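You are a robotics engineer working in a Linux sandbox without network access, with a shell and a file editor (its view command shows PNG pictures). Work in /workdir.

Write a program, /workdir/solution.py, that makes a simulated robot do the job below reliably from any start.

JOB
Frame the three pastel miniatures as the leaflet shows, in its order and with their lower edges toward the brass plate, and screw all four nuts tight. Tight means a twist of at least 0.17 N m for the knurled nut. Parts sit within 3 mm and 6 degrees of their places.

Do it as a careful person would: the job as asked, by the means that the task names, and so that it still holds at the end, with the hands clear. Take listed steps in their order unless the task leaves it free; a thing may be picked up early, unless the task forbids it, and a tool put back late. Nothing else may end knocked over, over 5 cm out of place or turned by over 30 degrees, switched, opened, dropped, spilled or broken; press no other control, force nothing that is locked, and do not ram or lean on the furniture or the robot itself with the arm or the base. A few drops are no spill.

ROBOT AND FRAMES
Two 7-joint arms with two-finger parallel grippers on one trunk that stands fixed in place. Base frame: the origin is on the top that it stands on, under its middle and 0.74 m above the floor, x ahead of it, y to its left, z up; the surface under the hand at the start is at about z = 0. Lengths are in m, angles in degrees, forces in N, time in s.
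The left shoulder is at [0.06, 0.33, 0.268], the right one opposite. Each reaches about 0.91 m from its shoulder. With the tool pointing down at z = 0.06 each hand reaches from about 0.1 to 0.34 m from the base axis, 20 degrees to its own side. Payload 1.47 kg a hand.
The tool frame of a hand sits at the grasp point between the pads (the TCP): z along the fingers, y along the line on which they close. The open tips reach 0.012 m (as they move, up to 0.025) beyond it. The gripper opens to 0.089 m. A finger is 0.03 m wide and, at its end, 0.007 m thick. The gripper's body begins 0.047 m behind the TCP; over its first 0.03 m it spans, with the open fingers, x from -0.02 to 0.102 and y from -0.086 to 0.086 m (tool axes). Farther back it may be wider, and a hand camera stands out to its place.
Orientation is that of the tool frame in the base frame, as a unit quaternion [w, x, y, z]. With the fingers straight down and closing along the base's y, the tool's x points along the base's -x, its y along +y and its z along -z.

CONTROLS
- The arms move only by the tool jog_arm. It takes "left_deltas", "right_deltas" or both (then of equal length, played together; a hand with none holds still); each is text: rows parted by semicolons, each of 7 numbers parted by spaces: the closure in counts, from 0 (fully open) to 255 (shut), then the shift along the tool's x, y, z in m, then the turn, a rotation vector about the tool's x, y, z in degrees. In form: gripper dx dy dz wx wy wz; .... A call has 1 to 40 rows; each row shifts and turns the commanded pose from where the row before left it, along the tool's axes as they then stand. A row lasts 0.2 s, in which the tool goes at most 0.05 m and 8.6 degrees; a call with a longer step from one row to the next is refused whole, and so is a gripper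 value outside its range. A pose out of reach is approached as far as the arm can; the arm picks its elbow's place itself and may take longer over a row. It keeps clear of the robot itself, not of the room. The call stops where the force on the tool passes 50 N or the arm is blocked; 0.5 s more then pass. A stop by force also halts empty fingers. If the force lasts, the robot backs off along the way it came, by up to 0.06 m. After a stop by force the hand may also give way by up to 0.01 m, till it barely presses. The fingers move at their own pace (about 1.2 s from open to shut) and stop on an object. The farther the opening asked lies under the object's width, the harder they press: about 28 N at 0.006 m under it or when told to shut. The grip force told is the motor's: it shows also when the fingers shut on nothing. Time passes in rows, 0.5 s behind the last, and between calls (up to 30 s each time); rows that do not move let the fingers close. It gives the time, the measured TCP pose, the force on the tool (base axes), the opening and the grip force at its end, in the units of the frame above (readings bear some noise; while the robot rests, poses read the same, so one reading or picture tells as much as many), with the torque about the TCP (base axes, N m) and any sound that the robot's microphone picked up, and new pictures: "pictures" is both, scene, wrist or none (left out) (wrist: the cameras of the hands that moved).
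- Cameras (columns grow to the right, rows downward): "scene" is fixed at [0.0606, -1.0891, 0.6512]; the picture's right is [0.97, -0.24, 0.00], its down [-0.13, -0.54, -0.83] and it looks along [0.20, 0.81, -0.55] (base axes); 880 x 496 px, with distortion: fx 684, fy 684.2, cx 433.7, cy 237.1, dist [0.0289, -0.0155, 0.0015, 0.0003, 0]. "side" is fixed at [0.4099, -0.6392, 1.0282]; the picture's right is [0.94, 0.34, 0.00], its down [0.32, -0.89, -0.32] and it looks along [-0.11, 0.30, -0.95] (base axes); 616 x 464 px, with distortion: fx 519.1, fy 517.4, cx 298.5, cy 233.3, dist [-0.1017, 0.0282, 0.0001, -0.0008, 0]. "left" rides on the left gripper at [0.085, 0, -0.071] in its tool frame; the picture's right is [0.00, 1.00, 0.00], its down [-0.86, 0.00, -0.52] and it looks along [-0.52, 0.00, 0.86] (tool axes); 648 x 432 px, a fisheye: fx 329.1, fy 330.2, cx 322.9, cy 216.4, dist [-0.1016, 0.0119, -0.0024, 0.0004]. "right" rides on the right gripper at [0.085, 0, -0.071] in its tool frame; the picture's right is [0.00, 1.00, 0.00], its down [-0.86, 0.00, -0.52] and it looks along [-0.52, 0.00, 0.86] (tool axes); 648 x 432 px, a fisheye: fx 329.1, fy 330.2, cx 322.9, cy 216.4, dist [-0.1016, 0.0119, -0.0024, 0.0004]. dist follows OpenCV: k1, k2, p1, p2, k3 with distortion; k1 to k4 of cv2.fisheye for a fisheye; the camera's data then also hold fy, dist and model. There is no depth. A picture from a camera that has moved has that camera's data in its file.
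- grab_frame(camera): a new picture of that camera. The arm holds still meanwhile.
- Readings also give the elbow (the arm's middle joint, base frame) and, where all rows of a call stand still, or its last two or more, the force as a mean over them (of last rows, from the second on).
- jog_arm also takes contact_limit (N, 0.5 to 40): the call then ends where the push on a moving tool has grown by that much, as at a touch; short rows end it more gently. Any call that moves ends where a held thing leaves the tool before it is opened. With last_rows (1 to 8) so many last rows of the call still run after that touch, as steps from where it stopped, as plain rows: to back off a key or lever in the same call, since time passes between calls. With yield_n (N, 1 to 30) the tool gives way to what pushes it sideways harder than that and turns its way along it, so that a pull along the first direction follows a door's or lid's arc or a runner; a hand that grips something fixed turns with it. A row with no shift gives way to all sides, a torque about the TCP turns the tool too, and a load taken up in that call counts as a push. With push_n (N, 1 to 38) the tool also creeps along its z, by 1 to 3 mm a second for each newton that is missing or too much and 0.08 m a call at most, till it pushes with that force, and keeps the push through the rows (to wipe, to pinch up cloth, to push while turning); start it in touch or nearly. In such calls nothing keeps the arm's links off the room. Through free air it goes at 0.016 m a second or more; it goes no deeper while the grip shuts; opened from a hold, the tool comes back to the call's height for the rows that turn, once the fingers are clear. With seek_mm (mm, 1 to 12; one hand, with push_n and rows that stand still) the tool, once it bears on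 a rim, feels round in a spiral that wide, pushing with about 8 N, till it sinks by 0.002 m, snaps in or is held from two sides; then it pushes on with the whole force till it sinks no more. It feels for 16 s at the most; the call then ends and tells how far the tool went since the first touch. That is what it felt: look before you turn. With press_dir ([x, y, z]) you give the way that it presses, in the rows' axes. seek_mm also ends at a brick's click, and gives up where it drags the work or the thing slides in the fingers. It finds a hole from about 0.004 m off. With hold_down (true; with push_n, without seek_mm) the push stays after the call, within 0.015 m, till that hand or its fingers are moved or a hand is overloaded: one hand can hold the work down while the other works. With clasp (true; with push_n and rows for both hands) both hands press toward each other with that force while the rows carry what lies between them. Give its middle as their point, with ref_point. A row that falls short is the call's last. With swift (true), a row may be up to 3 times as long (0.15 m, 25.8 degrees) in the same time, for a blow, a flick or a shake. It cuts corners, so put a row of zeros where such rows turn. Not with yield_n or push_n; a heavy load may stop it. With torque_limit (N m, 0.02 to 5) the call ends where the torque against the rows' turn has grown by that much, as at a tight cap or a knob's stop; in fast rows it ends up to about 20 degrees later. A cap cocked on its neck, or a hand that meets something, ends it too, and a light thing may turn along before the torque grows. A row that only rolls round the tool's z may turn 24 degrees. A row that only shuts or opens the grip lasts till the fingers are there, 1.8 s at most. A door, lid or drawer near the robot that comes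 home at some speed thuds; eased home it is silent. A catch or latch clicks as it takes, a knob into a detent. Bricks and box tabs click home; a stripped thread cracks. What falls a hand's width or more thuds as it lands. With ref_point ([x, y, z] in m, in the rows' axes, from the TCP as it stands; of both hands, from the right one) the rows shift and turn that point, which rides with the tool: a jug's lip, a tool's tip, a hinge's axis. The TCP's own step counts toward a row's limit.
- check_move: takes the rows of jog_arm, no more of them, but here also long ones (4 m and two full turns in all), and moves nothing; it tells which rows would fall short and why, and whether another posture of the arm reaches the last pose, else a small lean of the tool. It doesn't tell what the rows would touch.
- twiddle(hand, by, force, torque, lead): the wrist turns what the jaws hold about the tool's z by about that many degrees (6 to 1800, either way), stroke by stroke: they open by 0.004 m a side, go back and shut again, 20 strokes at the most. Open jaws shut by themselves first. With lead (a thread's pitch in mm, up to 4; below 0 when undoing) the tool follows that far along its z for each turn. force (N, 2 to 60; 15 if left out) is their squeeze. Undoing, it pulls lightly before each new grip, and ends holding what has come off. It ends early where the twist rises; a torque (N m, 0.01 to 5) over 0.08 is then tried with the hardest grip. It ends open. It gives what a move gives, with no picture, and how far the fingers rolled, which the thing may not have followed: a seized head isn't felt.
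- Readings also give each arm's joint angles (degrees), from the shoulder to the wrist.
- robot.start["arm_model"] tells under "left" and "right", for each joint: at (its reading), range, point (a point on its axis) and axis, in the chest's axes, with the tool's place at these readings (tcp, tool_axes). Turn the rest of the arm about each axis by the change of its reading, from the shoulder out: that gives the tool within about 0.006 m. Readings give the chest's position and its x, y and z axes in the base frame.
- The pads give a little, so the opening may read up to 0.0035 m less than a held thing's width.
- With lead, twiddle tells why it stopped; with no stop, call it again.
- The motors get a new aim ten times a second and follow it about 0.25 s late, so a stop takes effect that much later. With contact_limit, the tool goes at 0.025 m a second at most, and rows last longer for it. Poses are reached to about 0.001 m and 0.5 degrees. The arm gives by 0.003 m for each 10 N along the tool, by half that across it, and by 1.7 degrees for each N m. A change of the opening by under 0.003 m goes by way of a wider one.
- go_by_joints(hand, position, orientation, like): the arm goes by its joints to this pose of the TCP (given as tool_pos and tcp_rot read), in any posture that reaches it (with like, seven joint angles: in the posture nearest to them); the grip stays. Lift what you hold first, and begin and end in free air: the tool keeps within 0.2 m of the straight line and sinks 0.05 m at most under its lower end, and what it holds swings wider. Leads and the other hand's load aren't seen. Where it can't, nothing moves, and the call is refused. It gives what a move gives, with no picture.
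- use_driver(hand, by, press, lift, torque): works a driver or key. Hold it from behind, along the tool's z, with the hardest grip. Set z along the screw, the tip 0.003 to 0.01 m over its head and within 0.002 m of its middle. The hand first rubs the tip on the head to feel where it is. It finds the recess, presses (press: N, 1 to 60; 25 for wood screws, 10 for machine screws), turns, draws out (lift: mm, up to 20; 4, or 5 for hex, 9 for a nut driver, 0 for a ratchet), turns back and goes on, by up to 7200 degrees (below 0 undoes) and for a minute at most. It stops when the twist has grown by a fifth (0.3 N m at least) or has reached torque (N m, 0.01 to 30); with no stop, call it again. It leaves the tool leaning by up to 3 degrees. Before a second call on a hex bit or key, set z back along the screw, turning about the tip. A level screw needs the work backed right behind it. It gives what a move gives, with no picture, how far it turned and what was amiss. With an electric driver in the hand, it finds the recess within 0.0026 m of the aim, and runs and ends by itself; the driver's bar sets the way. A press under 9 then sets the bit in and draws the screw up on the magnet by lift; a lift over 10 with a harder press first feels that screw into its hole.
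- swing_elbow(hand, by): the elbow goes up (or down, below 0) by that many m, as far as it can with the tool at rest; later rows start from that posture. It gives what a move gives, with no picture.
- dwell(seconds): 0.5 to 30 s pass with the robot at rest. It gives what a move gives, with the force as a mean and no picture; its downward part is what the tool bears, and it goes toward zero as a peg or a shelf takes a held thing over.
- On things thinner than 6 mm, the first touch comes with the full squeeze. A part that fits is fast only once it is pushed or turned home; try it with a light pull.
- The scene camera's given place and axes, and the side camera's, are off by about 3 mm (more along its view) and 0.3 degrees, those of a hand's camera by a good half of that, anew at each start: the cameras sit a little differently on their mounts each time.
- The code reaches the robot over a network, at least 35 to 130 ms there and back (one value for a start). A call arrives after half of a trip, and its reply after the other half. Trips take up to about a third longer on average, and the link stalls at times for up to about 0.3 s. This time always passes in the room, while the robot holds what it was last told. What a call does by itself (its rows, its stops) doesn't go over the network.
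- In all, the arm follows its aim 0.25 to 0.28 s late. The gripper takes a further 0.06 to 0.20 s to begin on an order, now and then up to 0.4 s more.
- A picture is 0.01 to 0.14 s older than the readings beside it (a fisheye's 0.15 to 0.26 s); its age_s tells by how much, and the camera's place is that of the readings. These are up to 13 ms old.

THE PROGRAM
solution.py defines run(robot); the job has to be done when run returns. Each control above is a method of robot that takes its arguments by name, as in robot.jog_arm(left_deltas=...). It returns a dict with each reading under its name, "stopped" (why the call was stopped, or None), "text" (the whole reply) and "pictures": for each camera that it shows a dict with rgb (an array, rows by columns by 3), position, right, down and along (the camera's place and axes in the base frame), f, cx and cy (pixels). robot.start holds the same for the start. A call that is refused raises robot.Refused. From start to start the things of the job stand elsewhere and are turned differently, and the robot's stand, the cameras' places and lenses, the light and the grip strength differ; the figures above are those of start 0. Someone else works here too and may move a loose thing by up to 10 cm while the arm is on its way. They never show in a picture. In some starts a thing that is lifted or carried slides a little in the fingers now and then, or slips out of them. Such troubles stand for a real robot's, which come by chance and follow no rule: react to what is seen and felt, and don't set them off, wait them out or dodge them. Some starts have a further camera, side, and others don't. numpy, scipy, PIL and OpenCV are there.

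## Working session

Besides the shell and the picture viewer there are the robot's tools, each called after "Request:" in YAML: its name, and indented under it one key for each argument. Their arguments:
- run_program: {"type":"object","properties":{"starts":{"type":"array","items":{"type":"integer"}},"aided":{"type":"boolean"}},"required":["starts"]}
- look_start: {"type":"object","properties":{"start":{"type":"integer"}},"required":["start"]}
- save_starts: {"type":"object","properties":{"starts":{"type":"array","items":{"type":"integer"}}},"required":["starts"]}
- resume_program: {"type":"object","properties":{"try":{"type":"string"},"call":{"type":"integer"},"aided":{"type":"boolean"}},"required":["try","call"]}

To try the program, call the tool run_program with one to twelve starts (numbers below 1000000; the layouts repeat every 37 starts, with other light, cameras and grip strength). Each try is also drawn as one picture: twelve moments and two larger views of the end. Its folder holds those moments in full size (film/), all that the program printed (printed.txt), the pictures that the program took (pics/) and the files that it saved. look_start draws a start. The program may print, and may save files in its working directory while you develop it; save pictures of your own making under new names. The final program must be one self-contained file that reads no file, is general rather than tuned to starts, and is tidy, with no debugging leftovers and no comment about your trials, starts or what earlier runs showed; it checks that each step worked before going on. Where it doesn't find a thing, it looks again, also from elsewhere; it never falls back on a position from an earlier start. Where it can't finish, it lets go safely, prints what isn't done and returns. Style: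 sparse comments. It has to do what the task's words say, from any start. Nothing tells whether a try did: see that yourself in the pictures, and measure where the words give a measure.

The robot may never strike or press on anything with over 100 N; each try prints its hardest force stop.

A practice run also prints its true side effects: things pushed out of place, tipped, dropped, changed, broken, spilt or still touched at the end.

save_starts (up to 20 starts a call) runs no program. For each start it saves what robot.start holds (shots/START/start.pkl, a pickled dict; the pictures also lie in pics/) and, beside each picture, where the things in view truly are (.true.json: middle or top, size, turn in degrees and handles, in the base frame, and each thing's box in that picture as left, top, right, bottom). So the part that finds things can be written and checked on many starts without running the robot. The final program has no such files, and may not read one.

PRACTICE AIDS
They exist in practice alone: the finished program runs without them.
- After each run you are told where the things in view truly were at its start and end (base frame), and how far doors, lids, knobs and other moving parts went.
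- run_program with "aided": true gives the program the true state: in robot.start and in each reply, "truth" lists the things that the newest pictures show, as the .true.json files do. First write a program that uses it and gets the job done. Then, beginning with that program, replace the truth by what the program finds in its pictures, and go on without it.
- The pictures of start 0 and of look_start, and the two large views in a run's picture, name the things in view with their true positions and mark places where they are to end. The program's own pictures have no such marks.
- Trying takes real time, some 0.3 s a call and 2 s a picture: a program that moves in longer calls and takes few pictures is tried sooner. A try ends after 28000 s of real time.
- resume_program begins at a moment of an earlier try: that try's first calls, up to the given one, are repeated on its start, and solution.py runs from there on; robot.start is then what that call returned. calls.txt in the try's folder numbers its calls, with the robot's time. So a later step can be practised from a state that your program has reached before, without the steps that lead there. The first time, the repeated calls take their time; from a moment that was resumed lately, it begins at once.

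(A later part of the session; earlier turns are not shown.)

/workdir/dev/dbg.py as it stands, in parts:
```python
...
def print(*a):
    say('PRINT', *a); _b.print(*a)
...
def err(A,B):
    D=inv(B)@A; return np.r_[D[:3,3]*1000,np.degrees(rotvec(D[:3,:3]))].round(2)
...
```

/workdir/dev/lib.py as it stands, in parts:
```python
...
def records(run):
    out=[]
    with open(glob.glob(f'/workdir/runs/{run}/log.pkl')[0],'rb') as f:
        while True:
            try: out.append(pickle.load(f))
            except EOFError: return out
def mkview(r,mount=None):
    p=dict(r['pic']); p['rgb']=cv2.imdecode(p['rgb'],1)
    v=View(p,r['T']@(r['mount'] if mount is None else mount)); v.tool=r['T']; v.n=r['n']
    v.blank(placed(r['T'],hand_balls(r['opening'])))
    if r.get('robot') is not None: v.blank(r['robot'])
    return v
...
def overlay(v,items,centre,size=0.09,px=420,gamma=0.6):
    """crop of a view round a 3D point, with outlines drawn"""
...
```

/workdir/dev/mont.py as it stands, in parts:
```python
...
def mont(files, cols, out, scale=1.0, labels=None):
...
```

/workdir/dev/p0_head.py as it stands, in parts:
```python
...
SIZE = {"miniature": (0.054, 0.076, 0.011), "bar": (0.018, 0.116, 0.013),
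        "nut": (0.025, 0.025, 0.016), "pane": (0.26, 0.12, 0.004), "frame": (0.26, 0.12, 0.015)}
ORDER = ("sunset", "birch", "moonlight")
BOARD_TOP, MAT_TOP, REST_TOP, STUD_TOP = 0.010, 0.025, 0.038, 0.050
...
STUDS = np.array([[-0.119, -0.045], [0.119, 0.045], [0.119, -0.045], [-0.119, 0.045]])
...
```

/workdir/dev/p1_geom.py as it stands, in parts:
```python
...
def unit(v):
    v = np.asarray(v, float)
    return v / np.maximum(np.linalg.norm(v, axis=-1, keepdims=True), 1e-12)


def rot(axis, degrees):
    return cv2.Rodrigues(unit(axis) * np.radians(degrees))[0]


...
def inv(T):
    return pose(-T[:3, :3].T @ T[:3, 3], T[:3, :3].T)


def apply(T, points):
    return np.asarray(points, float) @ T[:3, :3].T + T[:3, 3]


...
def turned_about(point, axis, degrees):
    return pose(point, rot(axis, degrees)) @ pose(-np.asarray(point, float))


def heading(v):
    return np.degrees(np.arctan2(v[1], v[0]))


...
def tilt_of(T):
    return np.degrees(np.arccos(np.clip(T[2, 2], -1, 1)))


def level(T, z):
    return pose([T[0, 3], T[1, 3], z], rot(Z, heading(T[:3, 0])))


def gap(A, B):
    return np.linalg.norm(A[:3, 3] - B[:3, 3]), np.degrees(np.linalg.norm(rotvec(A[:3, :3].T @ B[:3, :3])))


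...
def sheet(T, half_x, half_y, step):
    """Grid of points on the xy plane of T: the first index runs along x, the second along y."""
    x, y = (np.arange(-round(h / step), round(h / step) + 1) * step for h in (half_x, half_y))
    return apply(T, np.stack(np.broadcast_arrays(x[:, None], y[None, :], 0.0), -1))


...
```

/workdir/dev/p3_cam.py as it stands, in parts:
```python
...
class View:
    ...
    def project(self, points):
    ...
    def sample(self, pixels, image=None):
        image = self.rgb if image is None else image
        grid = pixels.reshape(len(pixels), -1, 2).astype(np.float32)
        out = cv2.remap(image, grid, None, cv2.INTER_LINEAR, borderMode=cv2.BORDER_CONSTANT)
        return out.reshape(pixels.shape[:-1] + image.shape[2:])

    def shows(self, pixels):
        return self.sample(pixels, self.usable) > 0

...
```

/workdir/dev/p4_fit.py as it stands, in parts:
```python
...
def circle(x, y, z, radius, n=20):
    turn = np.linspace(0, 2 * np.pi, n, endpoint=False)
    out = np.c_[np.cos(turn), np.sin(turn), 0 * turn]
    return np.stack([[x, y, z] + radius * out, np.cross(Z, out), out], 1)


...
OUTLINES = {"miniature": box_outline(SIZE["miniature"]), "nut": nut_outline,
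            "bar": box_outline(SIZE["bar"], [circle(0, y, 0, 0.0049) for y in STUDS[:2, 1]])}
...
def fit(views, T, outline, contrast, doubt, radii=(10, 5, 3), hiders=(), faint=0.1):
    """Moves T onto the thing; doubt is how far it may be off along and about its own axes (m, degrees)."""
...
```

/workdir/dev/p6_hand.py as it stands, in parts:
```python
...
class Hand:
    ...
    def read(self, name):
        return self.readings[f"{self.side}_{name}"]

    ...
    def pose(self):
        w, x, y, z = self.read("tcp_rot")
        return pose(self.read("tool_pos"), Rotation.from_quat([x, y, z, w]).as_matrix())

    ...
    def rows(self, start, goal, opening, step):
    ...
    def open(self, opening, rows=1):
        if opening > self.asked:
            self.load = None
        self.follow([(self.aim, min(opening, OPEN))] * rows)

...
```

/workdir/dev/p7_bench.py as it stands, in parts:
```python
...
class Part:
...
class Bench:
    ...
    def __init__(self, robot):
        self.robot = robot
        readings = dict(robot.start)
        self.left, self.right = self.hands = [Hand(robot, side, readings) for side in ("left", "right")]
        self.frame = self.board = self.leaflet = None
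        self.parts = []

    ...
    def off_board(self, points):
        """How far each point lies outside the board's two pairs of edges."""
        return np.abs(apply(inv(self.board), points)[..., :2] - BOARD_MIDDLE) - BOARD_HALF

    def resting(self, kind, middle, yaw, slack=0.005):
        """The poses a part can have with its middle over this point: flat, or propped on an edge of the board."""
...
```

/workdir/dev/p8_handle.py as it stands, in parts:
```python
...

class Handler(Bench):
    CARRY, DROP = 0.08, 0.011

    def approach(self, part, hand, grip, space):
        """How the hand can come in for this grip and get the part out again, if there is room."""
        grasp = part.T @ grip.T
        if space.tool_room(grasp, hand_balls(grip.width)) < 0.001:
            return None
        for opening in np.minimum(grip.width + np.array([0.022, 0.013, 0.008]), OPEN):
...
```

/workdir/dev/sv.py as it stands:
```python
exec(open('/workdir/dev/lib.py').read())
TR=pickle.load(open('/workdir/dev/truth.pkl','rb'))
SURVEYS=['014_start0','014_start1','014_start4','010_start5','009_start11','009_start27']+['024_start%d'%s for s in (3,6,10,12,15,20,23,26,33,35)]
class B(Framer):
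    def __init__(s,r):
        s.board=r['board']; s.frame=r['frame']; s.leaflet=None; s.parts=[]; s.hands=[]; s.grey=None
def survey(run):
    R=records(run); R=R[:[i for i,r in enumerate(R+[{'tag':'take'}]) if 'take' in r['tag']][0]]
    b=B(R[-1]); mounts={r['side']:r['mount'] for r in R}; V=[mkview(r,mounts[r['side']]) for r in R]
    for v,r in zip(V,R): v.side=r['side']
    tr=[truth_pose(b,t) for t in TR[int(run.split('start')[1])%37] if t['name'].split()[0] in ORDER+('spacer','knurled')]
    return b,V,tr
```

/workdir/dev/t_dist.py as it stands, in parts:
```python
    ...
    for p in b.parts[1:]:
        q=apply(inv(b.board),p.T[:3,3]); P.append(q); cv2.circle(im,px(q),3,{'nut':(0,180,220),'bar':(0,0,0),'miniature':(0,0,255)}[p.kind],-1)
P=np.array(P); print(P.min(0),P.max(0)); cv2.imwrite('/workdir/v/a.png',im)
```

View /workdir/v/a.png

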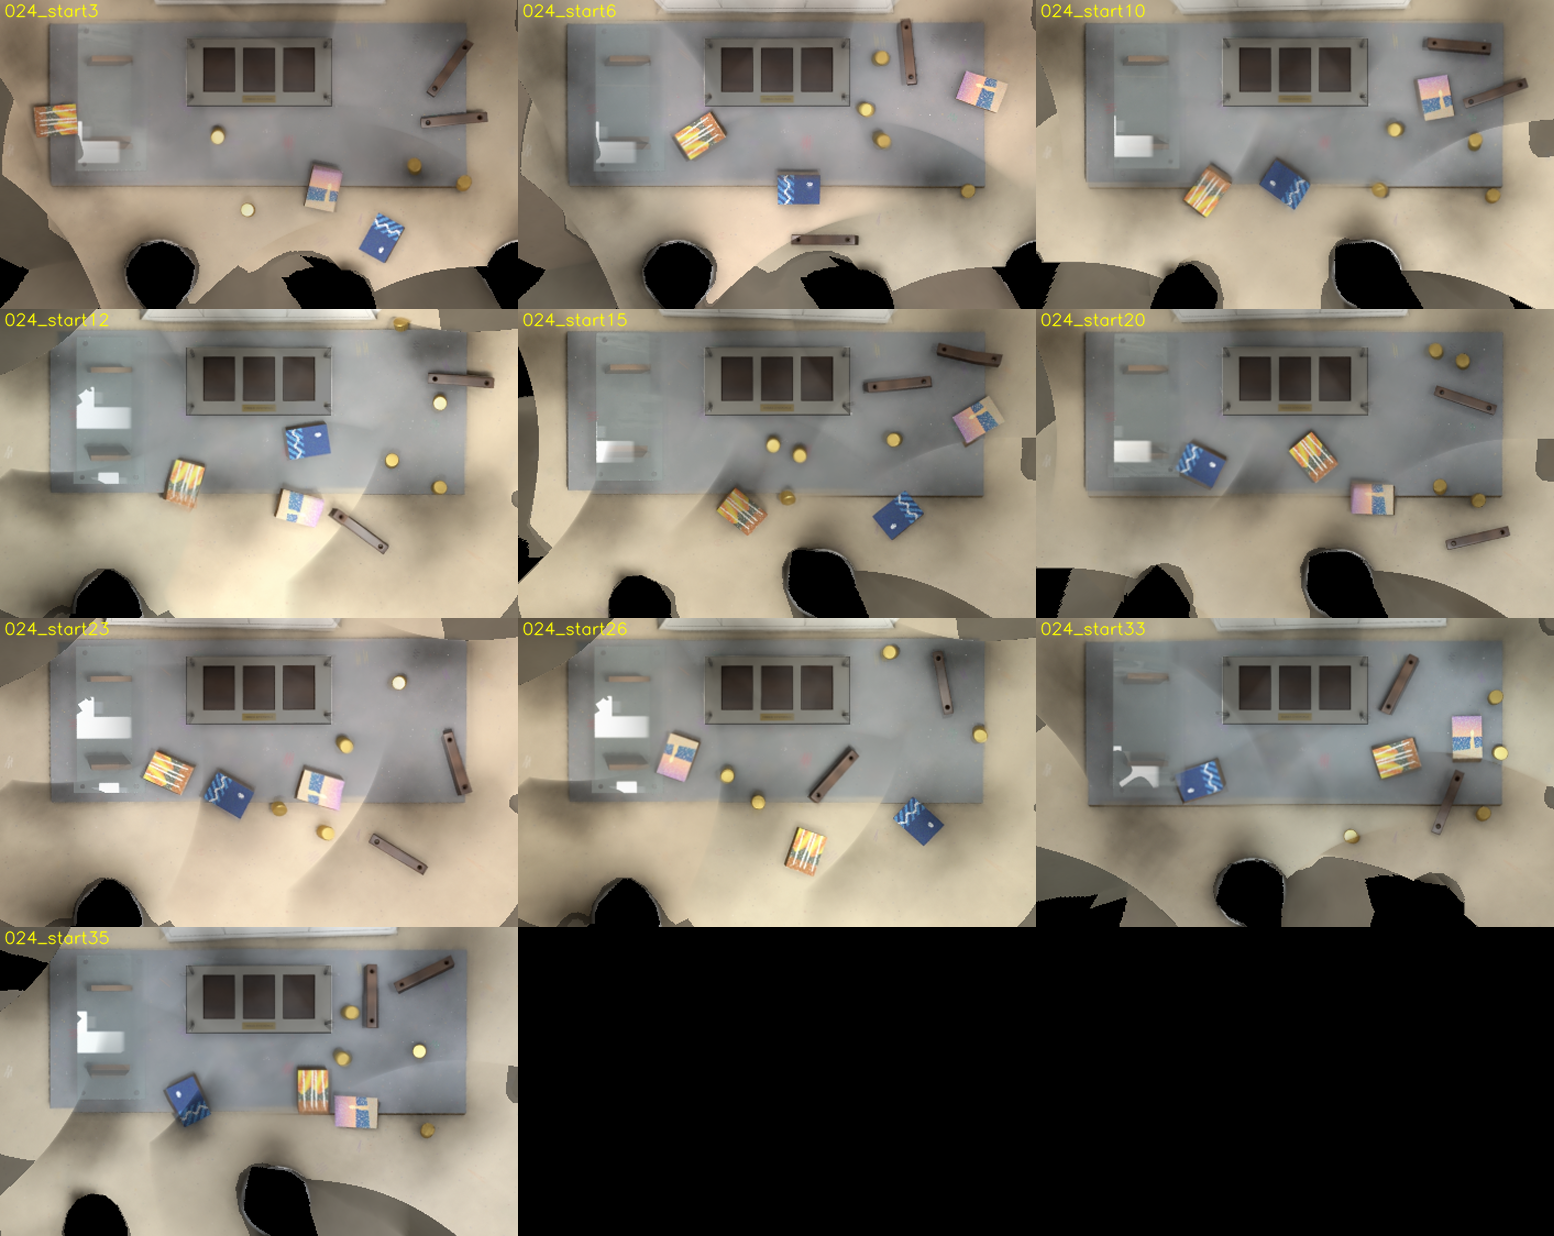

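```bash
cd /workdir && cp dev/p5_parts.py dev/old/p5_colour.py && cat > dev/p5_parts.py <<'E'


# ---------------------------------------------------------------- finding the loose parts
# Redness, yellowness and lightness against the grey board, in bands from a miniature's upper edge to its lower.
LOOKS = {"sunset": [[0.21, 0.24, 0.26, 0.26, 0.21, -0.12, -0.17, -0.10, 0.10, 0.11],
                    [-0.08, 0.02, 0.14, 0.25, 0.28, -0.19, -0.22, -0.07, 0.22, 0.23],
                    [0.26, 0.30, 0.31, 0.33, 0.31, -0.01, 0.01, 0.10, 0.29, 0.29]],
         "birch": [[0.19, 0.18, 0.20, 0.20, 0.13, 0.03, 0.03, 0.24, 0.30, 0.38],
                   [0.57, 0.59, 0.63, 0.60, 0.40, 0.18, 0.14, 0.37, 0.45, 0.56],
                   [0.16, 0.18, 0.18, 0.16, 0.09, -0.01, -0.07, 0.00, -0.03, -0.16]],
         "moonlight": [[-0.24, -0.24, -0.21, -0.24, -0.25, -0.26, -0.36, -0.23, -0.28, -0.39],
                       [-0.55, -0.56, -0.50, -0.56, -0.59, -0.59, -0.56, -0.33, -0.42, -0.58],
                       [-0.45, -0.44, -0.36, -0.47, -0.50, -0.49, -0.28, 0.02, -0.10, -0.30]]}
CELL = 0.002


def kind_of(name):
    return "miniature" if name in ORDER else name


def tints(rgb):
    r, g, b = np.moveaxis(np.log(rgb + 6), -1, 0)
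    return np.stack([r - g, (r + g) / 2 - b, (r + g + b) / 3], -1)


def clarity(view, points):
    """How well the view shows these points of a level surface; 1 is just enough."""
    way = view.eye - points
    distance = np.linalg.norm(way, axis=-1)
    inside = np.minimum(cv2.distanceTransform(view.usable, cv2.DIST_L2, 3) / 20, 1)
    return (way[..., 2] / distance) ** 6 / distance ** 4 / 3 * view.sample(view.project(points), inside)


def chart(views, ground):
    """The tints on a grid of points as the views together show them, and the clarity there."""
    weights = [clarity(view, ground) for view in views]
    total = sum(weights) + 1e-9
    rgb = sum(view.sample(view.project(ground)) * weight[..., None] for view, weight in zip(views, weights))
    return tints(rgb / total[..., None]).astype(np.float32), total


def steps_of(image, shown):
    """The change of tint across each cell, along the first and the second index, in units of a clear edge."""
    inner = cv2.erode(shown.astype(np.uint8), np.ones((3, 3), np.uint8))[..., None]
    scaled = image / np.float32([0.08, 0.13, 0.2])
    return [cv2.Sobel(scaled, -1, dx, 1 - dx, scale=0.25) * inner for dx in (0, 1)]


def edges_toward(steps, degrees):
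    c, s = np.cos(np.radians(degrees)), np.sin(np.radians(degrees))
    across, along = (np.sqrt(np.einsum("ijk,ijk->ij", d, d))
                     for d in (c * steps[0] + s * steps[1], c * steps[1] - s * steps[0]))
    return cv2.dilate(np.clip(across - 1.2 * along, 0, 1).astype(np.float32), np.ones((2, 2), np.uint8), anchor=(0, 0))


def gathered(image, points):
    """At each cell, the image's mean over these offsets from it (m)."""
    cells = np.round(points[:, :2] / CELL - 0.5).astype(int)
    pad = np.abs(cells).max()
    padded, (n, m) = np.pad(image, pad), image.shape
    return sum(padded[i:i + n, j:j + m] for i, j in cells + pad) / len(cells)


def peaks(score, least, apart, most):
    found = []
    for i in np.argwhere((score > least) & (score == cv2.dilate(score, np.ones((5, 5), np.uint8)))):
        found.append((-score[tuple(i)], tuple(i)))
    kept = []
    for _, at in sorted(found):
        if len(kept) < most and all(np.hypot(*np.subtract(at, other)) * CELL > apart for other in kept):
            kept.append(at)
    return kept


def spot_parts(image, shown):
    """Cells of a chart at which a part may lie, as (kind, cell, yaw)."""
    steps = steps_of(image, shown)
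    edges = {yaw: edges_toward(steps, yaw) for yaw in range(0, 180, 5)}
    found = []
    for kind in ("miniature", "bar"):
        half, scores = np.array(SIZE[kind][:2]) / 2, []
        for yaw in edges:
            R, sides = rot(Z, yaw), []
            for a, b in ((0, 1), (1, 0)):
                line = np.linspace(-1, 1, int(half[b] / 0.004) + 2)[:, None] * (half[b] - 0.003) * R[:, b]
                sides += [gathered(edges[(yaw + 90 * a) % 180], line + side * half[a] * R[:, a]) for side in (1, -1)]
            flanks, ends = np.minimum(*sides[:2]), (sides[2] + sides[3]) / 2
            scores.append(0.75 * flanks + 0.25 * ends if kind == "bar" else (sum(sides) / 2 + flanks + np.minimum(*sides[2:])) / 4)
        best = np.max(scores, 0)
        found += [(kind, at, 5 * int(np.argmax([s[at] for s in scores])), best[at]) for at in peaks(best, 0.35, 0.02, 7)]
    ring = [rot(Z, yaw) @ X for yaw in range(0, 360, 20)]
    round_ = sum(gathered(edges[20 * i % 180], 0.012 * out[None]) for i, out in enumerate(ring)) / len(ring)
    gold = np.clip(image[..., 1] - 1.5 * np.abs(image[..., 0] - 0.1), 0, 0.7) * shown
    spot = cv2.blur(gold, (7, 7)) - np.max([gathered(gold, 0.023 * np.array(ring[i:i + 3])) for i in range(0, 18, 3)], 0)
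    best = np.maximum(round_, 0.4 + spot).astype(np.float32)
    return found + [("nut", at, 0, best[at]) for at in peaks(best, 0.5, 0.02, 14)]
E
cat > dev/t_spot.py <<'E'
exec(open('/workdir/dev/sv.py').read())
for run in SURVEYS:
    b,V,tr=survey(run); t0=time.time()
    ground=sheet(b.board@pose([0,-0.15,0]),0.47,0.28,0.002); off=b.off_board(ground).max(-1); ground[...,2]=np.interp(off,[-0.02,0.03],[BOARD_TOP,0])+0.012
    t,W=chart(V,ground); shown=W>1; loc=apply(inv(b.frame),ground); onframe=(abs(loc[...,0])<.134)&(abs(loc[...,1])<.064)
    t=t-np.median(t[shown&(off<0)&~onframe],0); shown&=~onframe; t1=time.time()
    o=[]; F=spot_parts(t,shown)
    for kind in ('miniature','bar','nut'):
        f=[x for x in F if x[0]==kind]; mine=[T for n,T in tr if kind_of(n)==kind]
        d=[min(np.linalg.norm((apply(T,[0,0,-.004])-ground[x[1]])[:2]) for T in mine) for x in f]; hit=[x<0.01 for x in d]
        near=[min(np.linalg.norm((T[:3,3]-ground[x[1]])[:2]) for n,T in tr)<0.045 for x in f]
        o.append(kind[:3]+' '+' '.join('%.2f/%.0f'%(x[3],1000*e) for x,h,e in zip(f,hit,d) if h)+('!MISS' if sum(hit)<len(mine) else '')+' ('+' '.join(['%.2f%s'%(x[3],'*' if n else '') for x,h,n in zip(f,hit,near) if not h][:3])+')%d'%len(f))
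    print(run[9:],'%.1f %.1f'%(t1-t0,time.time()-t1),' | '.join(o))
E
python3 dev/t_spot.py
```

```text
0 1.3 1.4 min 1.00/3 0.92/2 0.91/2 (0.63* 0.61 0.59)7 | bar 1.00/2 1.00/1 (0.77 0.75 0.75)7 | nut 1.03/1 1.02/1 1.00/3 1.00/4 (0.93* 0.92* 0.90*)14
1 1.0 1.1 min 1.00/3 0.98/2 0.97/2 (0.67 0.66* 0.65)7 | bar 1.00/2 0.69/3 (0.64* 0.62 0.62*)7 | nut 1.04/2 1.00/3 1.00/5 1.00/3 (1.00* 0.99* 0.89)14
4 1.1 1.1 min 0.98/1 0.97/1 0.90/2 (0.65* 0.59 0.54*)7 | bar 1.00/1 1.00/3 (0.63* 0.61 0.61*)7 | nut 1.03/4 1.01/2 1.00/3 0.90/4 (0.98* 0.94* 0.92*)14
5 1.1 1.2 min 1.00/1 0.98/1 0.81/1 (0.64* 0.58* 0.53*)7 | bar 1.00/1 0.97/1 (0.76 0.75 0.75)7 | nut 1.04/3 1.01/2 1.00/2 1.00/2 (0.97* 0.94* 0.93*)14
11 0.9 1.1 min 1.00/1 0.97/2 0.95/1 (0.62* 0.57 0.57)7 | bar 1.00/1 1.00/1 (0.77 0.77 0.77)7 | nut 1.02/1 1.00/4 1.00/3 1.00/3 (0.95* 0.94* 0.92*)14
27 0.9 1.1 min 1.00/2 0.98/2 0.93/1 (0.53 0.50* 0.50)7 | bar 0.98/2 0.96/9 (0.76 0.76 0.75)7 | nut 1.05/1 1.00/1 1.00/1 0.96/6 (0.93 0.92* 0.91*)14
3 1.0 1.1 min 1.00/1 0.96/2 0.95/1 (0.72 0.63* 0.62)7 | bar 1.00/2 0.96/6 (0.75* 0.67* 0.62)7 | nut 1.05/3 1.00/6 1.00/4 0.99/3 (0.96* 0.94* 0.94*)14
6 1.0 1.1 min 0.98/1 0.95/1 0.89/4 (0.74 0.59 0.59)7 | bar 1.00/2 1.00/1 (0.76 0.76 0.76)7 | nut 1.02/2 1.01/3 1.00/5 1.00/2 (0.98* 0.97* 0.91*)14
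10 0.9 1.1 min 1.00/2 0.99/2 0.95/2 (0.59 0.57* 0.57*)7 | bar 0.99/1 0.96/2 (0.77 0.76 0.76)7 | nut 1.04/1 1.00/2 1.00/0 1.00/4 (0.95* 0.91* 0.89*)14
12 0.9 1.0 min 1.00/1 0.97/1 0.93/2 (0.59 0.58 0.53*)7 | bar 0.96/5 0.96/2 (0.77 0.76 0.76)7 | nut 1.02/3 1.00/4 1.00/4 0.96/3 (0.90* 0.87* 0.86*)14
15 0.9 1.0 min 1.00/1 0.97/2 0.87/3 (0.64* 0.61 0.59*)7 | bar 1.00/0 1.00/1 (0.77 0.76 0.75)7 | nut 1.02/1 1.01/4 1.00/5 1.00/1 (0.97* 0.96* 0.96*)14
20 0.9 1.1 min 1.00/1 0.98/3 0.98/1 (0.76* 0.57 0.57)7 | bar 1.00/2 0.97/1 (0.75 0.71 0.71)7 | nut 1.03/2 1.02/3 1.00/3 1.00/1 (0.94* 0.93* 0.90*)14
23 1.0 1.1 min 1.00/1 0.99/1 0.98/1 (0.66* 0.62 0.61)7 | bar 1.00/1 0.96/1 (0.76 0.76 0.76)7 | nut 1.01/6 1.00/3 1.00/1 1.00/5 (0.93* 0.92* 0.91*)14
26 0.9 1.1 min 1.00/2 1.00/1 0.97/5 (0.58 0.55 0.53)7 | bar 1.00/2 1.00/2 (0.76 0.76 0.75)7 | nut 1.02/2 1.02/2 1.00/2 1.00/3 (0.93 0.91* 0.91*)14
33 1.0 0.9 min 0.99/1 0.98/2 0.96/3 (0.63 0.60* 0.60)7 | bar 1.00/1 0.89/3 (0.77 0.76 0.76)7 | nut 1.00/3 1.00/4 1.00/1 1.00/2 (0.96* 0.94* 0.93*)14
35 0.8 1.0 min 1.00/2 1.00/1 0.95/2 (0.63* 0.57 0.54)7 | bar 1.00/2 0.96/2 (0.76 0.76 0.76)7 | nut 1.02/1 1.01/3 1.00/4 1.00/2 (0.97* 0.93* 0.92*)14
```

```bash
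cd /workdir && cat > dev/t_val.py <<'E'
exec(open('/workdir/dev/sv.py').read())
def best_views(views,p,n=3):
    c=[float(clarity(v,p[None])[0]) for v in views]
    return [views[i] for i in np.argsort(c)[::-1][:n] if c[i]>0.3]
def face(views,T,hx,hy,step):
    t,W=chart(views,sheet(T,hx,hy,step)); return t,W>0.1*W.max()
out=[]
for run in SURVEYS:
    b,V,tr=survey(run); t0=time.time()
    ground=sheet(b.board@pose([0,-0.15,0]),0.47,0.28,0.002); off=b.off_board(ground).max(-1); ground[...,2]=np.interp(off,[-0.02,0.03],[BOARD_TOP,0])+0.012
    t,W=chart(V,ground); shown=W>1; loc=apply(inv(b.frame),ground); onframe=(abs(loc[...,0])<.134)&(abs(loc[...,1])<.064)
    grey=np.median(t[shown&(off<0)&~onframe],0); t=t-grey; shown&=~onframe
    F=spot_parts(t,shown); rows=[]
    for kind,at,yaw,sc in F:
        p=ground[at]; vs=best_views(V,p); yaw=yaw+heading(b.board[:3,0])
        mine=[(n,T) for n,T in tr if kind_of(n)==kind]; n0,T0=min(mine,key=lambda x:np.linalg.norm((apply(x[1],[0,0,-.004])-p)[:2])); hit=np.linalg.norm((apply(T0,[0,0,-.004])-p)[:2])<0.01
        near=min(np.linalg.norm((T[:3,3]-p)[:2]) for n,T in tr)<0.045
        if not hit and near and kind=='nut': continue
        H=b.resting(kind,p,yaw)
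        res=[fit(vs,T,OUTLINES[kind],other_colour,[0.004,0.004,0.001,2,2,4] if tilt_of(T)>3 else [0.004,0.004,0,0,0,4],(6,3,3)) for T in H]
        T,su=max(res,key=lambda r:r[1])
        if kind=='miniature': tt,ok=face(vs,T,0.022,0.0342,0.0038); col=tt[:,::-1]-grey
        elif kind=='bar': tt,ok=face(vs,T,0.004,0.032,0.004); col=tt-grey
        else: tt,ok=face(vs,T,0.007,0.007,0.0035); col=tt-grey
        rows.append(dict(run=run,kind=kind,hit=hit,name=n0,sc=sc,su=su,sus=[r[1] for r in res],e=err(T,T0),tilt=tilt_of(T0),col=col,nv=len(vs),T=T,T0=T0))
    out+=rows
pickle.dump(out,open('/workdir/dev/val.pkl','wb'))
for kind in ('miniature','bar','nut'):
    H=[r for r in out if r['kind']==kind and r['hit']]; N=[r for r in out if r['kind']==kind and not r['hit']]
    print(kind,'hit su',np.sort([r['su'] for r in H])[[0,1,2,3,5,8,len(H)//2]],'false su',np.sort([r['su'] for r in N])[::-1][:8],len(N))
    for r in H:
        d=np.linalg.norm(r['T'][:3,3]-r['T0'][:3,3])*1000; a=np.degrees(np.arccos(min(1,r['T'][:3,2]@r['T0'][:3,2])))
        if d>2.5 or a>4 or r['su']<0.75: print('  ',r['run'][9:],r['name'],'d %.1f a %.0f tilt %.0f'%(d,a,r['tilt']),np.round(r['sus'],2),r['nv'],r['e'][:3].round(1))
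    if kind!='miniature':
        C=np.array([np.median(r['col'].reshape(-1,3),0) for r in H]); print(np.percentile(C,[0,10,50,90,100],axis=0).T)
        for r in sorted(N,key=lambda r:-r['su'])[:6]: print('   F',r['run'][9:],'%.2f %.2f'%(r['sc'],r['su']),np.median(r['col'].reshape(-1,3),0))
E
python3 dev/t_val.py
```

```text
miniature hit su [0.626 0.76  0.806 0.82  0.822 0.852 0.907] false su [0.609 0.509 0.5   0.494 0.475 0.468 0.464 0.45 ] 64
   26 birch d 4.0 a 0 tilt 0 [0.63] 2 [-3.9 -0.5 -0. ]
bar hit su [0.485 0.616 0.723 0.731 0.765 0.785 0.84 ] false su [0.662 0.659 0.643 0.636 0.626 0.622 0.62  0.613] 80
   4 bar d 0.6 a 0 tilt 0 [0.73 0.49] 2 [ 0.5 -0.2  0. ]
   27 bar d 9.2 a 0 tilt 0 [0.62] 2 [-0.  -9.2  0. ]
   3 bar d 9.3 a 0 tilt 0 [0.48] 2 [-0.5 -9.3  0. ]
   15 bar d 0.6 a 0 tilt 0 [0.72] 3 [ 0.4 -0.4  0. ]
[[ 0.086  0.138  0.224  0.275  0.3  ]
 [ 0.076  0.139  0.257  0.344  0.374]
 [-1.049 -0.866 -0.46  -0.274  0.138]]
   F 15 0.75 0.66 [0.071 0.153 0.02 ]
   F 12 0.76 0.66 [ 0.04   0.117 -0.183]
   F 26 0.75 0.64 [ 0.083  0.157 -0.091]
   F 27 0.74 0.64 [ 0.081  0.169 -0.08 ]
   F 12 0.75 0.63 [ 0.066  0.138 -0.171]
   F 6 0.76 0.62 [ 0.055  0.162 -0.396]
nut hit su [0.495 0.63  0.66  0.671 0.68  0.708 0.822] false su [0.455 0.425 0.413 0.396 0.384 0.38  0.379 0.37 ] 42
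   0 nut d 0.8 a 0 tilt 0 [0.68] 2 [0.7 0.4 0. ]
   1 nut d 0.3 a 0 tilt 0 [0.67] 2 [ 0.2 -0.2  0. ]
   4 nut d 1.2 a 6 tilt 31 [0.78 0.47] 2 [-0.4 -1.1  0.4]
   11 nut d 9.6 a 65 tilt 90 [0.63 0.48] 3 [ 0.7 -7.9 -5.4]
   27 nut d 7.8 a 65 tilt 90 [0.5  0.49] 3 [ 0.7  6.5 -4.3]
   3 nut d 0.7 a 0 tilt 0 [0.74] 3 [-0.6  0.3  0. ]
   6 nut d 1.5 a 6 tilt 35 [0.76 0.48] 1 [-0.5 -0.6  1.3]
   10 nut d 1.2 a 5 tilt 36 [0.75 0.36] 3 [-0.7  0.9 -0.3]
   10 nut d 0.9 a 0 tilt 0 [0.66] 1 [0.6 0.6 0. ]
   15 nut d 0.5 a 2 tilt 37 [0.7  0.31] 3 [-0.  -0.1 -0.5]
   20 nut d 1.2 a 4 tilt 32 [0.68 0.51] 1 [ 0.9 -0.2  0.8]
   23 nut d 0.6 a 0 tilt 0 [0.71] 3 [ 0.3 -0.5 -0. ]
   33 nut d 0.5 a 0 tilt 0 [0.74] 2 [0.5 0.  0. ]
   33 nut d 0.3 a 0 tilt 0 [0.72] 2 [ 0.2 -0.2 -0. ]
   35 nut d 0.4 a 0 tilt 0 [0.69] 3 [-0.4  0.1 -0. ]
[[-0.025  0.051  0.177  0.24   0.264]
 [ 0.045  0.413  0.733  0.822  0.879]
 [-0.423 -0.293  0.112  0.57   0.691]]
   F 3 0.86 0.46 [ 0.198  0.271 -0.586]
   F 27 0.93 0.42 [ 0.282  0.359 -0.714]
   F 27 0.83 0.41 [ 0.153  0.16  -0.471]
   F 4 0.90 0.40 [ 0.176  0.191 -0.357]
   F 10 0.83 0.38 [ 0.234  0.297 -1.048]
   F 27 0.85 0.38 [ 0.149  0.149 -0.497]
```

```bash
cd /workdir && cat > dev/t_side.py <<'E'
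exec(open('/workdir/dev/sv.py').read())
ims=[]
for run in ('009_start11','009_start27'):
    b,V,tr=survey(run); T0=[T for n,T in tr if n=='nut' and tilt_of(T)>80][0]; c=apply(T0,[0,0,-.008])
    R=records(run); V=[mkview(r) for r in R]
    ok=[v for v in V if clarity(v,c[None])[0]>1]
    ok.sort(key=lambda v:-clarity(v,c[None])[0])
    for v in ok[:12]:
        im=overlay(v,[],c,0.04,220,0.8); w=unit(v.eye-c); cv2.putText(im,'%d %.2f d%.2f'%(v.n,w@T0[:3,2],np.linalg.norm(v.eye-c)),(3,14),0,0.5,(0,255,255),1); 
        p=(v.project(apply(T0,[0,0,0.008]))-v.project(c)); p=unit(p)*100+110; cv2.circle(im,(int(p[0]),int(p[1])),4,(0,0,255),-1); ims.append(im)
mont(ims,6,'/workdir/v/a.png',1)
E
python3 dev/t_side.py
```

```text
(no output)
```

View /workdir/v/a.png

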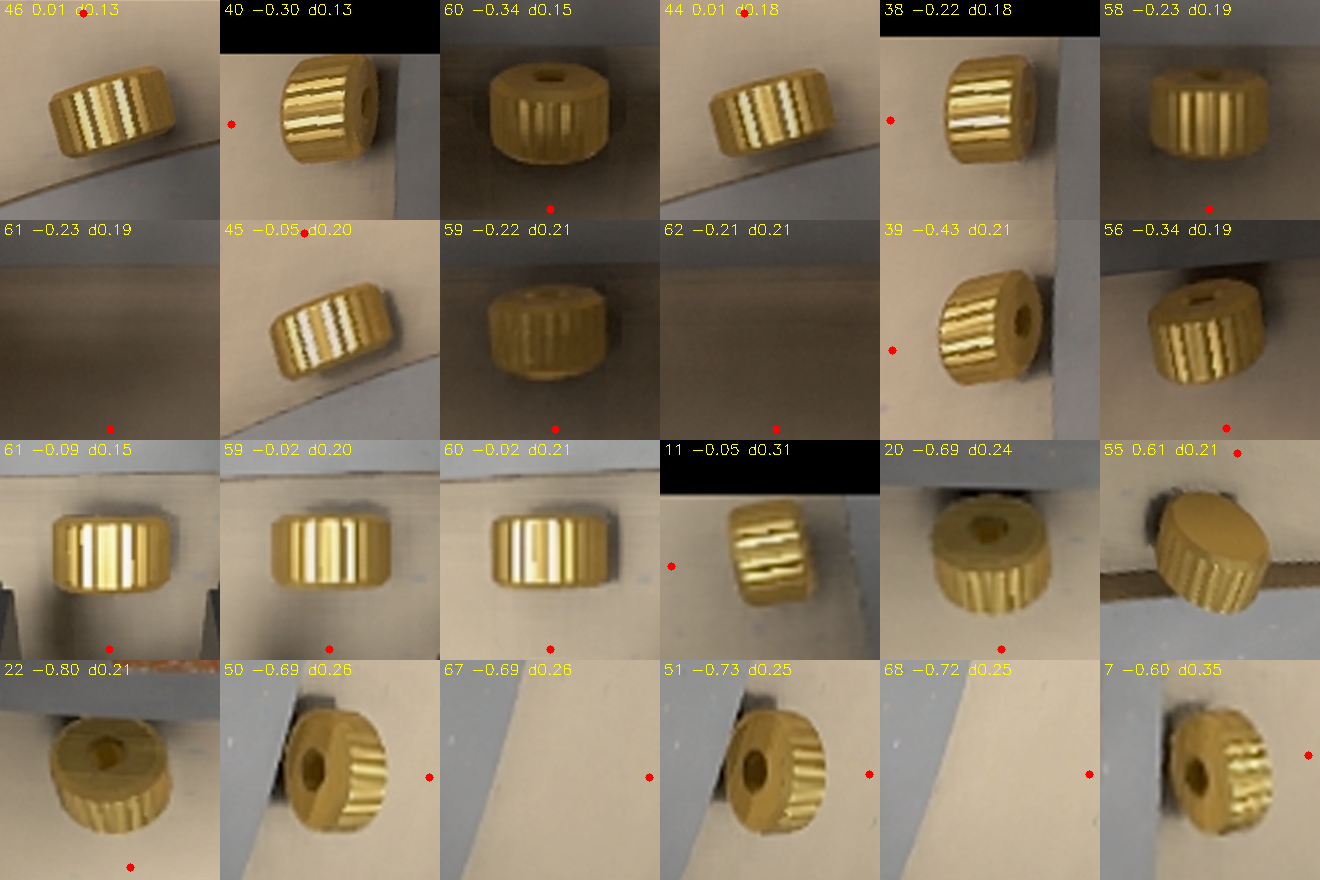

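```bash
cd /workdir && python3 - <<'E'
s=open('dev/p5_parts.py').read()
s=s[:s.index('def steps_of')]+'''def edges_by_heading(image, shown):
    """For every fifth degree, how plainly the chart's tint changes that way at each cell, from 0 to 1."""
    inner = cv2.erode(shown.astype(np.uint8), np.ones((3, 3), np.uint8))[..., None]
    x, y = (cv2.Sobel(image / np.float32([0.08, 0.13, 0.2]), -1, dx, 1 - dx, scale=0.25) * inner for dx in (0, 1))
    xx, xy, yy = (x * x).sum(2), (x * y).sum(2), (y * y).sum(2)
    edges = {}
    for yaw in range(0, 180, 5):
        c, s = np.float32(rot(Z, yaw)[:2, 0])
        across = np.clip(c * c * xx + 2 * c * s * xy + s * s * yy, 0, xx + yy)
        plain = np.clip(np.sqrt(across) - 1.2 * np.sqrt(xx + yy - across), 0, 1)
        edges[yaw] = cv2.dilate(plain, np.ones((2, 2), np.uint8), anchor=(0, 0))
    return edges


def gathered(image, offsets):
    """At each cell, the image's mean over these offsets from it."""
    cells = np.round(offsets[:, :2] / CELL - 0.5).astype(int)
    pad = np.abs(cells).max()
    padded, (n, m) = np.pad(image, pad), image.shape
    return sum(padded[i:i + n, j:j + m] for i, j in cells + pad) / len(cells)


def peaks(score, least, most):
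    tops = np.argwhere((score > least) & (score == cv2.dilate(score, np.ones((5, 5), np.uint8))))
    kept = []
    for at in sorted(map(tuple, tops), key=lambda at: -score[at]):
        if len(kept) < most and all(np.hypot(*np.subtract(at, other)) * CELL > 0.018 for other in kept):
            kept.append(at)
    return kept


def spot_boxes(kind, edges, image):
    """Cells and yaws at which the chart shows the outline of a miniature or of a bar."""
    half, scores, light = np.array(SIZE[kind][:2]) / 2, [], image[..., 2]
    pits = np.clip((cv2.blur(light, (9, 9)) - cv2.blur(light, (2, 2), anchor=(0, 0))) / 0.3, 0, 1)
    for yaw in edges:
        R, sides = rot(Z, yaw), []
        for a, b in ((0, 1), (1, 0)):
            line = np.linspace(-1, 1, int(half[b] / 0.004) + 2)[:, None] * (half[b] - 0.003) * R[:, b]
            sides += [gathered(edges[(yaw + 90 * a) % 180], line + side * half[a] * R[:, a]) for side in (1, -1)]
        ends = gathered(pits, STUDS[:2, 1:] * R[:, 1]) if kind == "bar" else np.minimum(*sides[2:])
        scores.append((sum(sides) / 2 + np.minimum(*sides[:2]) + ends) / 4)
    return [(at, 5 * int(np.argmax([score[at] for score in scores]))) for at in peaks(np.max(scores, 0), 0.55, 7)]


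def spot_nuts(edges, image, shown):
    """Cells at which the chart shows something small and round, or small and golden."""
    ring = np.array([rot(Z, yaw) @ X for yaw in range(0, 360, 20)])
    circular = sum(gathered(edges[20 * i % 180], 0.012 * ring[i:i + 1]) for i in range(18)) / 18
    gold = np.clip(image[..., 1] - 1.5 * np.abs(image[..., 0] - 0.1), 0, 0.7) * shown
    golden = cv2.blur(gold, (7, 7)) - np.max([gathered(gold, 0.023 * ring[i:i + 3]) for i in range(0, 18, 3)], 0)
    return [(at, 0) for at in peaks(np.float32((np.maximum(circular, 0.4 + golden) + 0.3 * golden) * shown), 0.65, 9)]


def best_views(views, point, most=3):
    ranked = sorted(((clarity(view, point[None])[0], i) for i, view in enumerate(views)), reverse=True)
    return [views[i] for clear, i in ranked[:most] if clear > 0.3]


def hollowness(views, T):
    """How much darker a face is at T than round about it, in the view that faces it best; None if none does."""
    points = apply(T, np.vstack([circle(0, 0, 0, radius, 12)[:, 0] for radius in (0.0015, 0.0072)]))
    facing = [(unit(view.eye - T[:3, 3]) @ T[:3, 2], i) for i, view in enumerate(views)
              if view.shows(view.project(points)).all()]
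    if not facing or max(facing)[0] < 0.3:
        return None
    view = views[max(facing)[1]]
    light = tints(view.sample(view.project(points)))[:, 2]
    return np.median(light[12:]) - light[:12].mean()


def flipped(kind, T):
    return T @ turned_about([0, 0, -SIZE[kind][2] / 2], X, 180)


def middle_of(kind, T):
    return apply(T, [0, 0, -SIZE[kind][2] / 2])


def name_picture(views, T, grey):
    """Which miniature lies at T: how ill the best one matches, its name, and T with y toward its upper edge."""
    image, clear = chart(views, sheet(T @ pose([0, 0.0019, 0]), 0.022, 0.0361, 0.0038)[:, :-1])
    weight = (clear > 1e-6)[..., None] + 1e-9
    bands = (((image - grey) * weight).sum(0) / weight.sum(0)).reshape(10, 2, 3).mean(1)
    seen = (clear > 1e-6).mean(0).reshape(10, 2).min(1) > 0.4
    if seen.sum() < 7:
        return np.inf, None, T
    matches = []
    for name, turn in itertools.product(ORDER, (0, 180)):
        a, b = (np.array(LOOKS[name]).T[::1 if turn else -1][seen], bands[seen])
        a, b = ((c - c.mean(0) * [0, 0, 1]) / [0.06, 0.1, 0.15] for c in (a, b))
        strength = np.clip((a * b).sum() / (a * a).sum(), 0.6, 1.4)
        matches.append((np.sqrt(np.mean((b / strength - a) ** 2)), name, turn))
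    mismatch, name, turn = min(matches)
    DEBUG.append(sorted(matches)[:2])
    return mismatch, name, T @ pose(R=rot(Z, turn))


def goldenness(views, T, grey):
    points = middle_of("nut", T) + np.vstack([circle(0, 0, 0.004, r, 12)[:, 0] for r in (0.004, 0.008, 0.0105)])
    seen = [tints(view.sample(view.project(points)))[view.shows(view.project(points))] - grey for view in views]
    return max((np.percentile(t[:, 1] - t[:, 0] + 0.4 * np.maximum(t[:, 2], 0), 70) for t in seen if len(t)), default=0)
DEBUG = []
'''
open('dev/p5_parts.py','w').write(s)
E
cat > dev/p7_scout.py <<'E'


class Scout(Bench):
    """Keeps the list of loose parts in step with the pictures."""
    SEARCHED = (-0.48, -0.44), (0.48, 0.15)

    def loose(self, name=None):
        return [p for p in self.parts if p.seat is None and p.T is not None and p.kind != "pane"
                and name in (None, p.name)]

    def ground(self, low, high):
        """A grid over this part of the bench (board axes), at the height of the parts' tops."""
        low, high = np.maximum(low, self.SEARCHED[0]), np.minimum(high, self.SEARCHED[1])
        points = sheet(self.board @ pose([*(low + high) / 2, 0.012]), *np.maximum(high - low, 0.1) / 2, CELL)
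        points[..., 2] += np.interp(self.off_board(points).max(-1), [-0.02, 0.03], [BOARD_TOP, 0])
        return points

    @staticmethod
    def covers(kind, T, points, margin):
        local = apply(inv(level(T, 0)), points - (middle_of(kind, T) - T[:3, 3]))
        if kind == "nut":
            return np.hypot(local[..., 0], local[..., 1]) < SIZE[kind][0] / 2 + margin
        return (np.abs(local[..., :2]) < np.array(SIZE[kind][:2]) / 2 + margin).all(-1)

    def fit_part(self, kind, guesses, views, radii=(6, 3, 3)):
        """The best fit from these guesses, each also tried a little aside; a level part stays level."""
        best = guesses[0], 0.0
        asides = {"miniature": [(0.004, 0), (0, 0.004)], "bar": [(0, 0.006)], "nut": []}[kind]
        for aside in [np.zeros(2), *np.array(asides), *-np.array(asides)]:
            for T in guesses:
                doubt = [0.004, 0.004, 0, 0, 0, 4]
                if tilt_of(T) > 1:
                    doubt = [0.002, 0.002, 0.002, 5, 5, 0] if kind == "nut" else [0.004, 0.004, 0.001, 2, 2, 4]
                found = fit(views, T @ pose([*aside, 0]), OUTLINES[kind], other_colour, doubt, radii)
                best = max(best, found, key=lambda found: found[1])
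            if best[1] > 0.85:
                break
        return best

    def recognise(self, kind, T, views):
        """The name of the part whose outline lies at T, and T with that part's sides the right way round."""
        if kind == "miniature":
            mismatch, name, T = name_picture(views, T, self.grey)
            DEBUG.append(mismatch)
            return (name, T) if mismatch < 1.2 else None
        if kind == "bar":
            holes = [hollowness(views, T @ pose([0, y, 0])) for y in STUDS[:2, 1]]
            holes = [hole for hole in holes if hole is not None]
            DEBUG.append(holes)
            return (kind, T) if holes and min(holes) > 0.12 else None
        top, bottom = (hollowness(views, end) for end in (T, flipped(kind, T)))
        if (top or 0) > 0.25 or (top is None and bottom is not None and bottom < 0.15):
            T = flipped(kind, T)
        DEBUG.append([top,bottom,goldenness(views, T, self.grey)])
        return (kind, T) if goldenness(views, T, self.grey) > 0.35 else None

    def examine(self, kind, point, yaw, views):
        views = best_views(views, point)
        T, support = self.fit_part(kind, self.resting(kind, point, yaw), views)
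        if kind == "nut" and 0.3 < support < 0.72:
            height = SIZE[kind][0] / 2 + BOARD_TOP * (self.off_board(point).max() < 0)
            lying = [pose([*point[:2], height], rot(Z, yaw) @ rot(X, 90)) @ pose([0, 0, SIZE[kind][2] / 2])
                     for yaw in range(0, 180, 15)]
            other = self.fit_part(kind, lying, views)
            DEBUG.append(('side',support,other[1]))
            if other[1] > support + 0.08:
                T, support = other
        DEBUG.append(('su',support))
        return self.recognise(kind, T, views) if support > 0.55 else None

    def sightings(self, views, ground):
        image, clear = chart(views, ground)
        shown = (clear > 1) & ~self.covers("frame", self.frame, ground, 0.003)
        if self.grey is None:
            self.grey = np.median(image[shown & (self.off_board(ground).max(-1) < 0)], 0)
        image -= self.grey
        edges, found = edges_by_heading(image, shown), []
        for kind in ("miniature", "bar", "nut"):
            for cell, yaw in spot_nuts(edges, image, shown) if kind == "nut" else spot_boxes(kind, edges, image):
                DEBUG.append((kind,ground[cell]))
                seen = shown[cell] and self.examine(kind, ground[cell], yaw + heading(self.board[:3, 0]), views)
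                if seen:
                    found.append(Part(kind, *seen))
                    shown &= ~self.covers(kind, seen[1], ground, 0.007)
        return found
E
sed -i 's/self.frame = self.board = self.leaflet = None/self.frame = self.board = self.leaflet = self.grey = None/' dev/p7_bench.py
sed -i 's/class Handler(Bench)/class Handler(Scout)/' dev/p8_handle.py
cat > dev/t_val.py <<'E'
exec(open('/workdir/dev/sv.py').read())
ALL=[]
for run in sys.argv[1:] or SURVEYS:
    b,V,tr=survey(run); t0=time.time(); DEBUG.clear()
    F=b.sightings(V,b.ground(*b.SEARCHED)); o=[]
    for n,T0 in tr:
        k=kind_of(n); c=[p for p in F if p.name==n and np.linalg.norm(middle_of(k,p.T)-middle_of(k,T0))<0.012]
        if not c: o.append(n+' MISS'); continue
        p=c[0]; F.remove(p); d=1000*np.linalg.norm(middle_of(k,p.T)-middle_of(k,T0)); a=np.degrees(np.arccos(min(1,p.T[:3,2]@T0[:3,2]))) if k=='nut' else gap(p.T,T0)[1]
        if k=='bar': a=min(a,180-a)
        if d>2 or a>4: o.append('%s d%.1f a%.0f'%(n,d,a))
    print(run[9:],'%.1fs'%(time.time()-t0),o,'FALSE',[(p.name,p.T[:3,3]) for p in F])
    G=[]
    for x in DEBUG:
        if isinstance(x,tuple) and x[0] in SIZE: G.append([run,x[0],min(np.linalg.norm((middle_of(x[0],T)-x[1])[:2]) for n,T in tr if kind_of(n)==x[0])<0.012])
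        else: G[-1].append(x)
    ALL+=[g for g in G if len(g)>4]
r2=lambda x:[r2(y) for y in x] if isinstance(x,(list,tuple)) else round(float(x),2) if isinstance(x,(float,np.floating)) else x
M=[g for g in ALL if g[1]=='miniature' and len(g)>5]
for n in ORDER: print(n,'best',np.percentile([g[4][0][0] for g in M if g[2] and g[4][0][1]==n],[0,50,100]),'2nd',np.percentile([g[4][1][0] for g in M if g[2] and g[4][0][1]==n],[0,50]))
print('false minis',[r2(g[3:5]) for g in M if not g[2]])
print('bar',np.sort([min(g[4]) for g in ALL if g[1]=='bar' and g[2] and g[4]])[:6],'false',np.sort([min(g[4]) for g in ALL if g[1]=='bar' and not g[2] and g[4]])[-5:])
Nn=[g for g in ALL if g[1]=='nut']
print('sides',[(g[2],r2(g[3][1:])) for g in Nn if g[3][0]=='side' and max(g[3][1:])>0.5])
Nn=[g for g in Nn if isinstance(g[-1],list)]
print('gold',np.sort([g[-1][2] for g in Nn if g[2]])[:6],'false',np.sort([g[-1][2] for g in Nn if not g[2]])[-5:],'top',np.sort([g[-1][0] for g in Nn if g[2] and g[-1][0] is not None])[-5:],'bottom',[r2(g[-1][1]) for g in Nn if g[2] and g[-1][1] is not None])
E
python3 dev/t_val.py
```

```text
0 4.2s [] FALSE []
1 4.4s [] FALSE []
4 3.8s ['nut d2.8 a3'] FALSE []
5 4.0s [] FALSE []
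11 3.8s [] FALSE []
27 3.2s ['nut d1.4 a11'] FALSE []
3 3.4s [] FALSE []
6 4.5s [] FALSE []
10 4.1s [] FALSE []
12 5.1s ['sunset MISS'] FALSE []
15 4.0s ['nut d0.1 a6'] FALSE []
20 3.5s ['nut d0.4 a69'] FALSE []
23 3.8s ['nut d1.1 a4'] FALSE []
26 4.1s [] FALSE []
33 3.7s [] FALSE []
35 4.0s [] FALSE []
sunset best [0.238 0.304 1.294] 2nd [3.362 3.85 ]
birch best [0.337 0.419 0.768] 2nd [2.535 2.778]
moonlight best [0.157 0.254 0.697] 2nd [1.394 1.541]
false minis [[['su', 0.66], [[1.98, 'sunset', 0], [2.1, 'sunset', 180]]]]
bar [0.18  0.442 0.588 0.641 0.658 0.664] false []
sides [(np.True_, [0.68, 0.56]), (np.True_, [0.67, 0.51]), (np.True_, [0.64, 0.88]), (np.True_, [0.5, 0.77]), (np.True_, [0.71, 0.65]), (np.True_, [0.65, 0.71]), (np.True_, [0.71, 0.86]), (np.True_, [0.69, 0.53])]
gold [0.577 0.586 0.591 0.593 0.593 0.596] false [] top [0.028 0.035 0.055 1.096 1.144] bottom [-0.02]
```

```bash
cd /workdir && cat > dev/t_side.py <<'E'
exec(open('/workdir/dev/sv.py').read())
ims=[]
for run in ('024_start20','024_start6','024_start15','009_start27','014_start4','024_start12'):
    b,V,tr=survey(run); F=b.sightings(V,b.ground(*b.SEARCHED))
    for n,T0 in tr:
      if n=='nut' and 10<tilt_of(T0)<80:
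        c=middle_of('nut',T0); p=min(F,key=lambda p:np.linalg.norm(middle_of('nut',p.T)-c))
        for v in (best_views(V,c)*3)[:3]:
            im=overlay(v,[(p.T,nut_outline,(0,0,255)),(T0,nut_outline,(0,255,0))],c,0.04,250,0.8); cv2.putText(im,'%s %d t%.0f/%.0f'%(run[9:],v.n,tilt_of(T0),tilt_of(p.T)),(3,14),0,0.5,(0,255,255),1); ims.append(im)
mont(ims,6,'/workdir/v/a.png',1)
E
python3 dev/t_side.py
```

```text
(no output)
```

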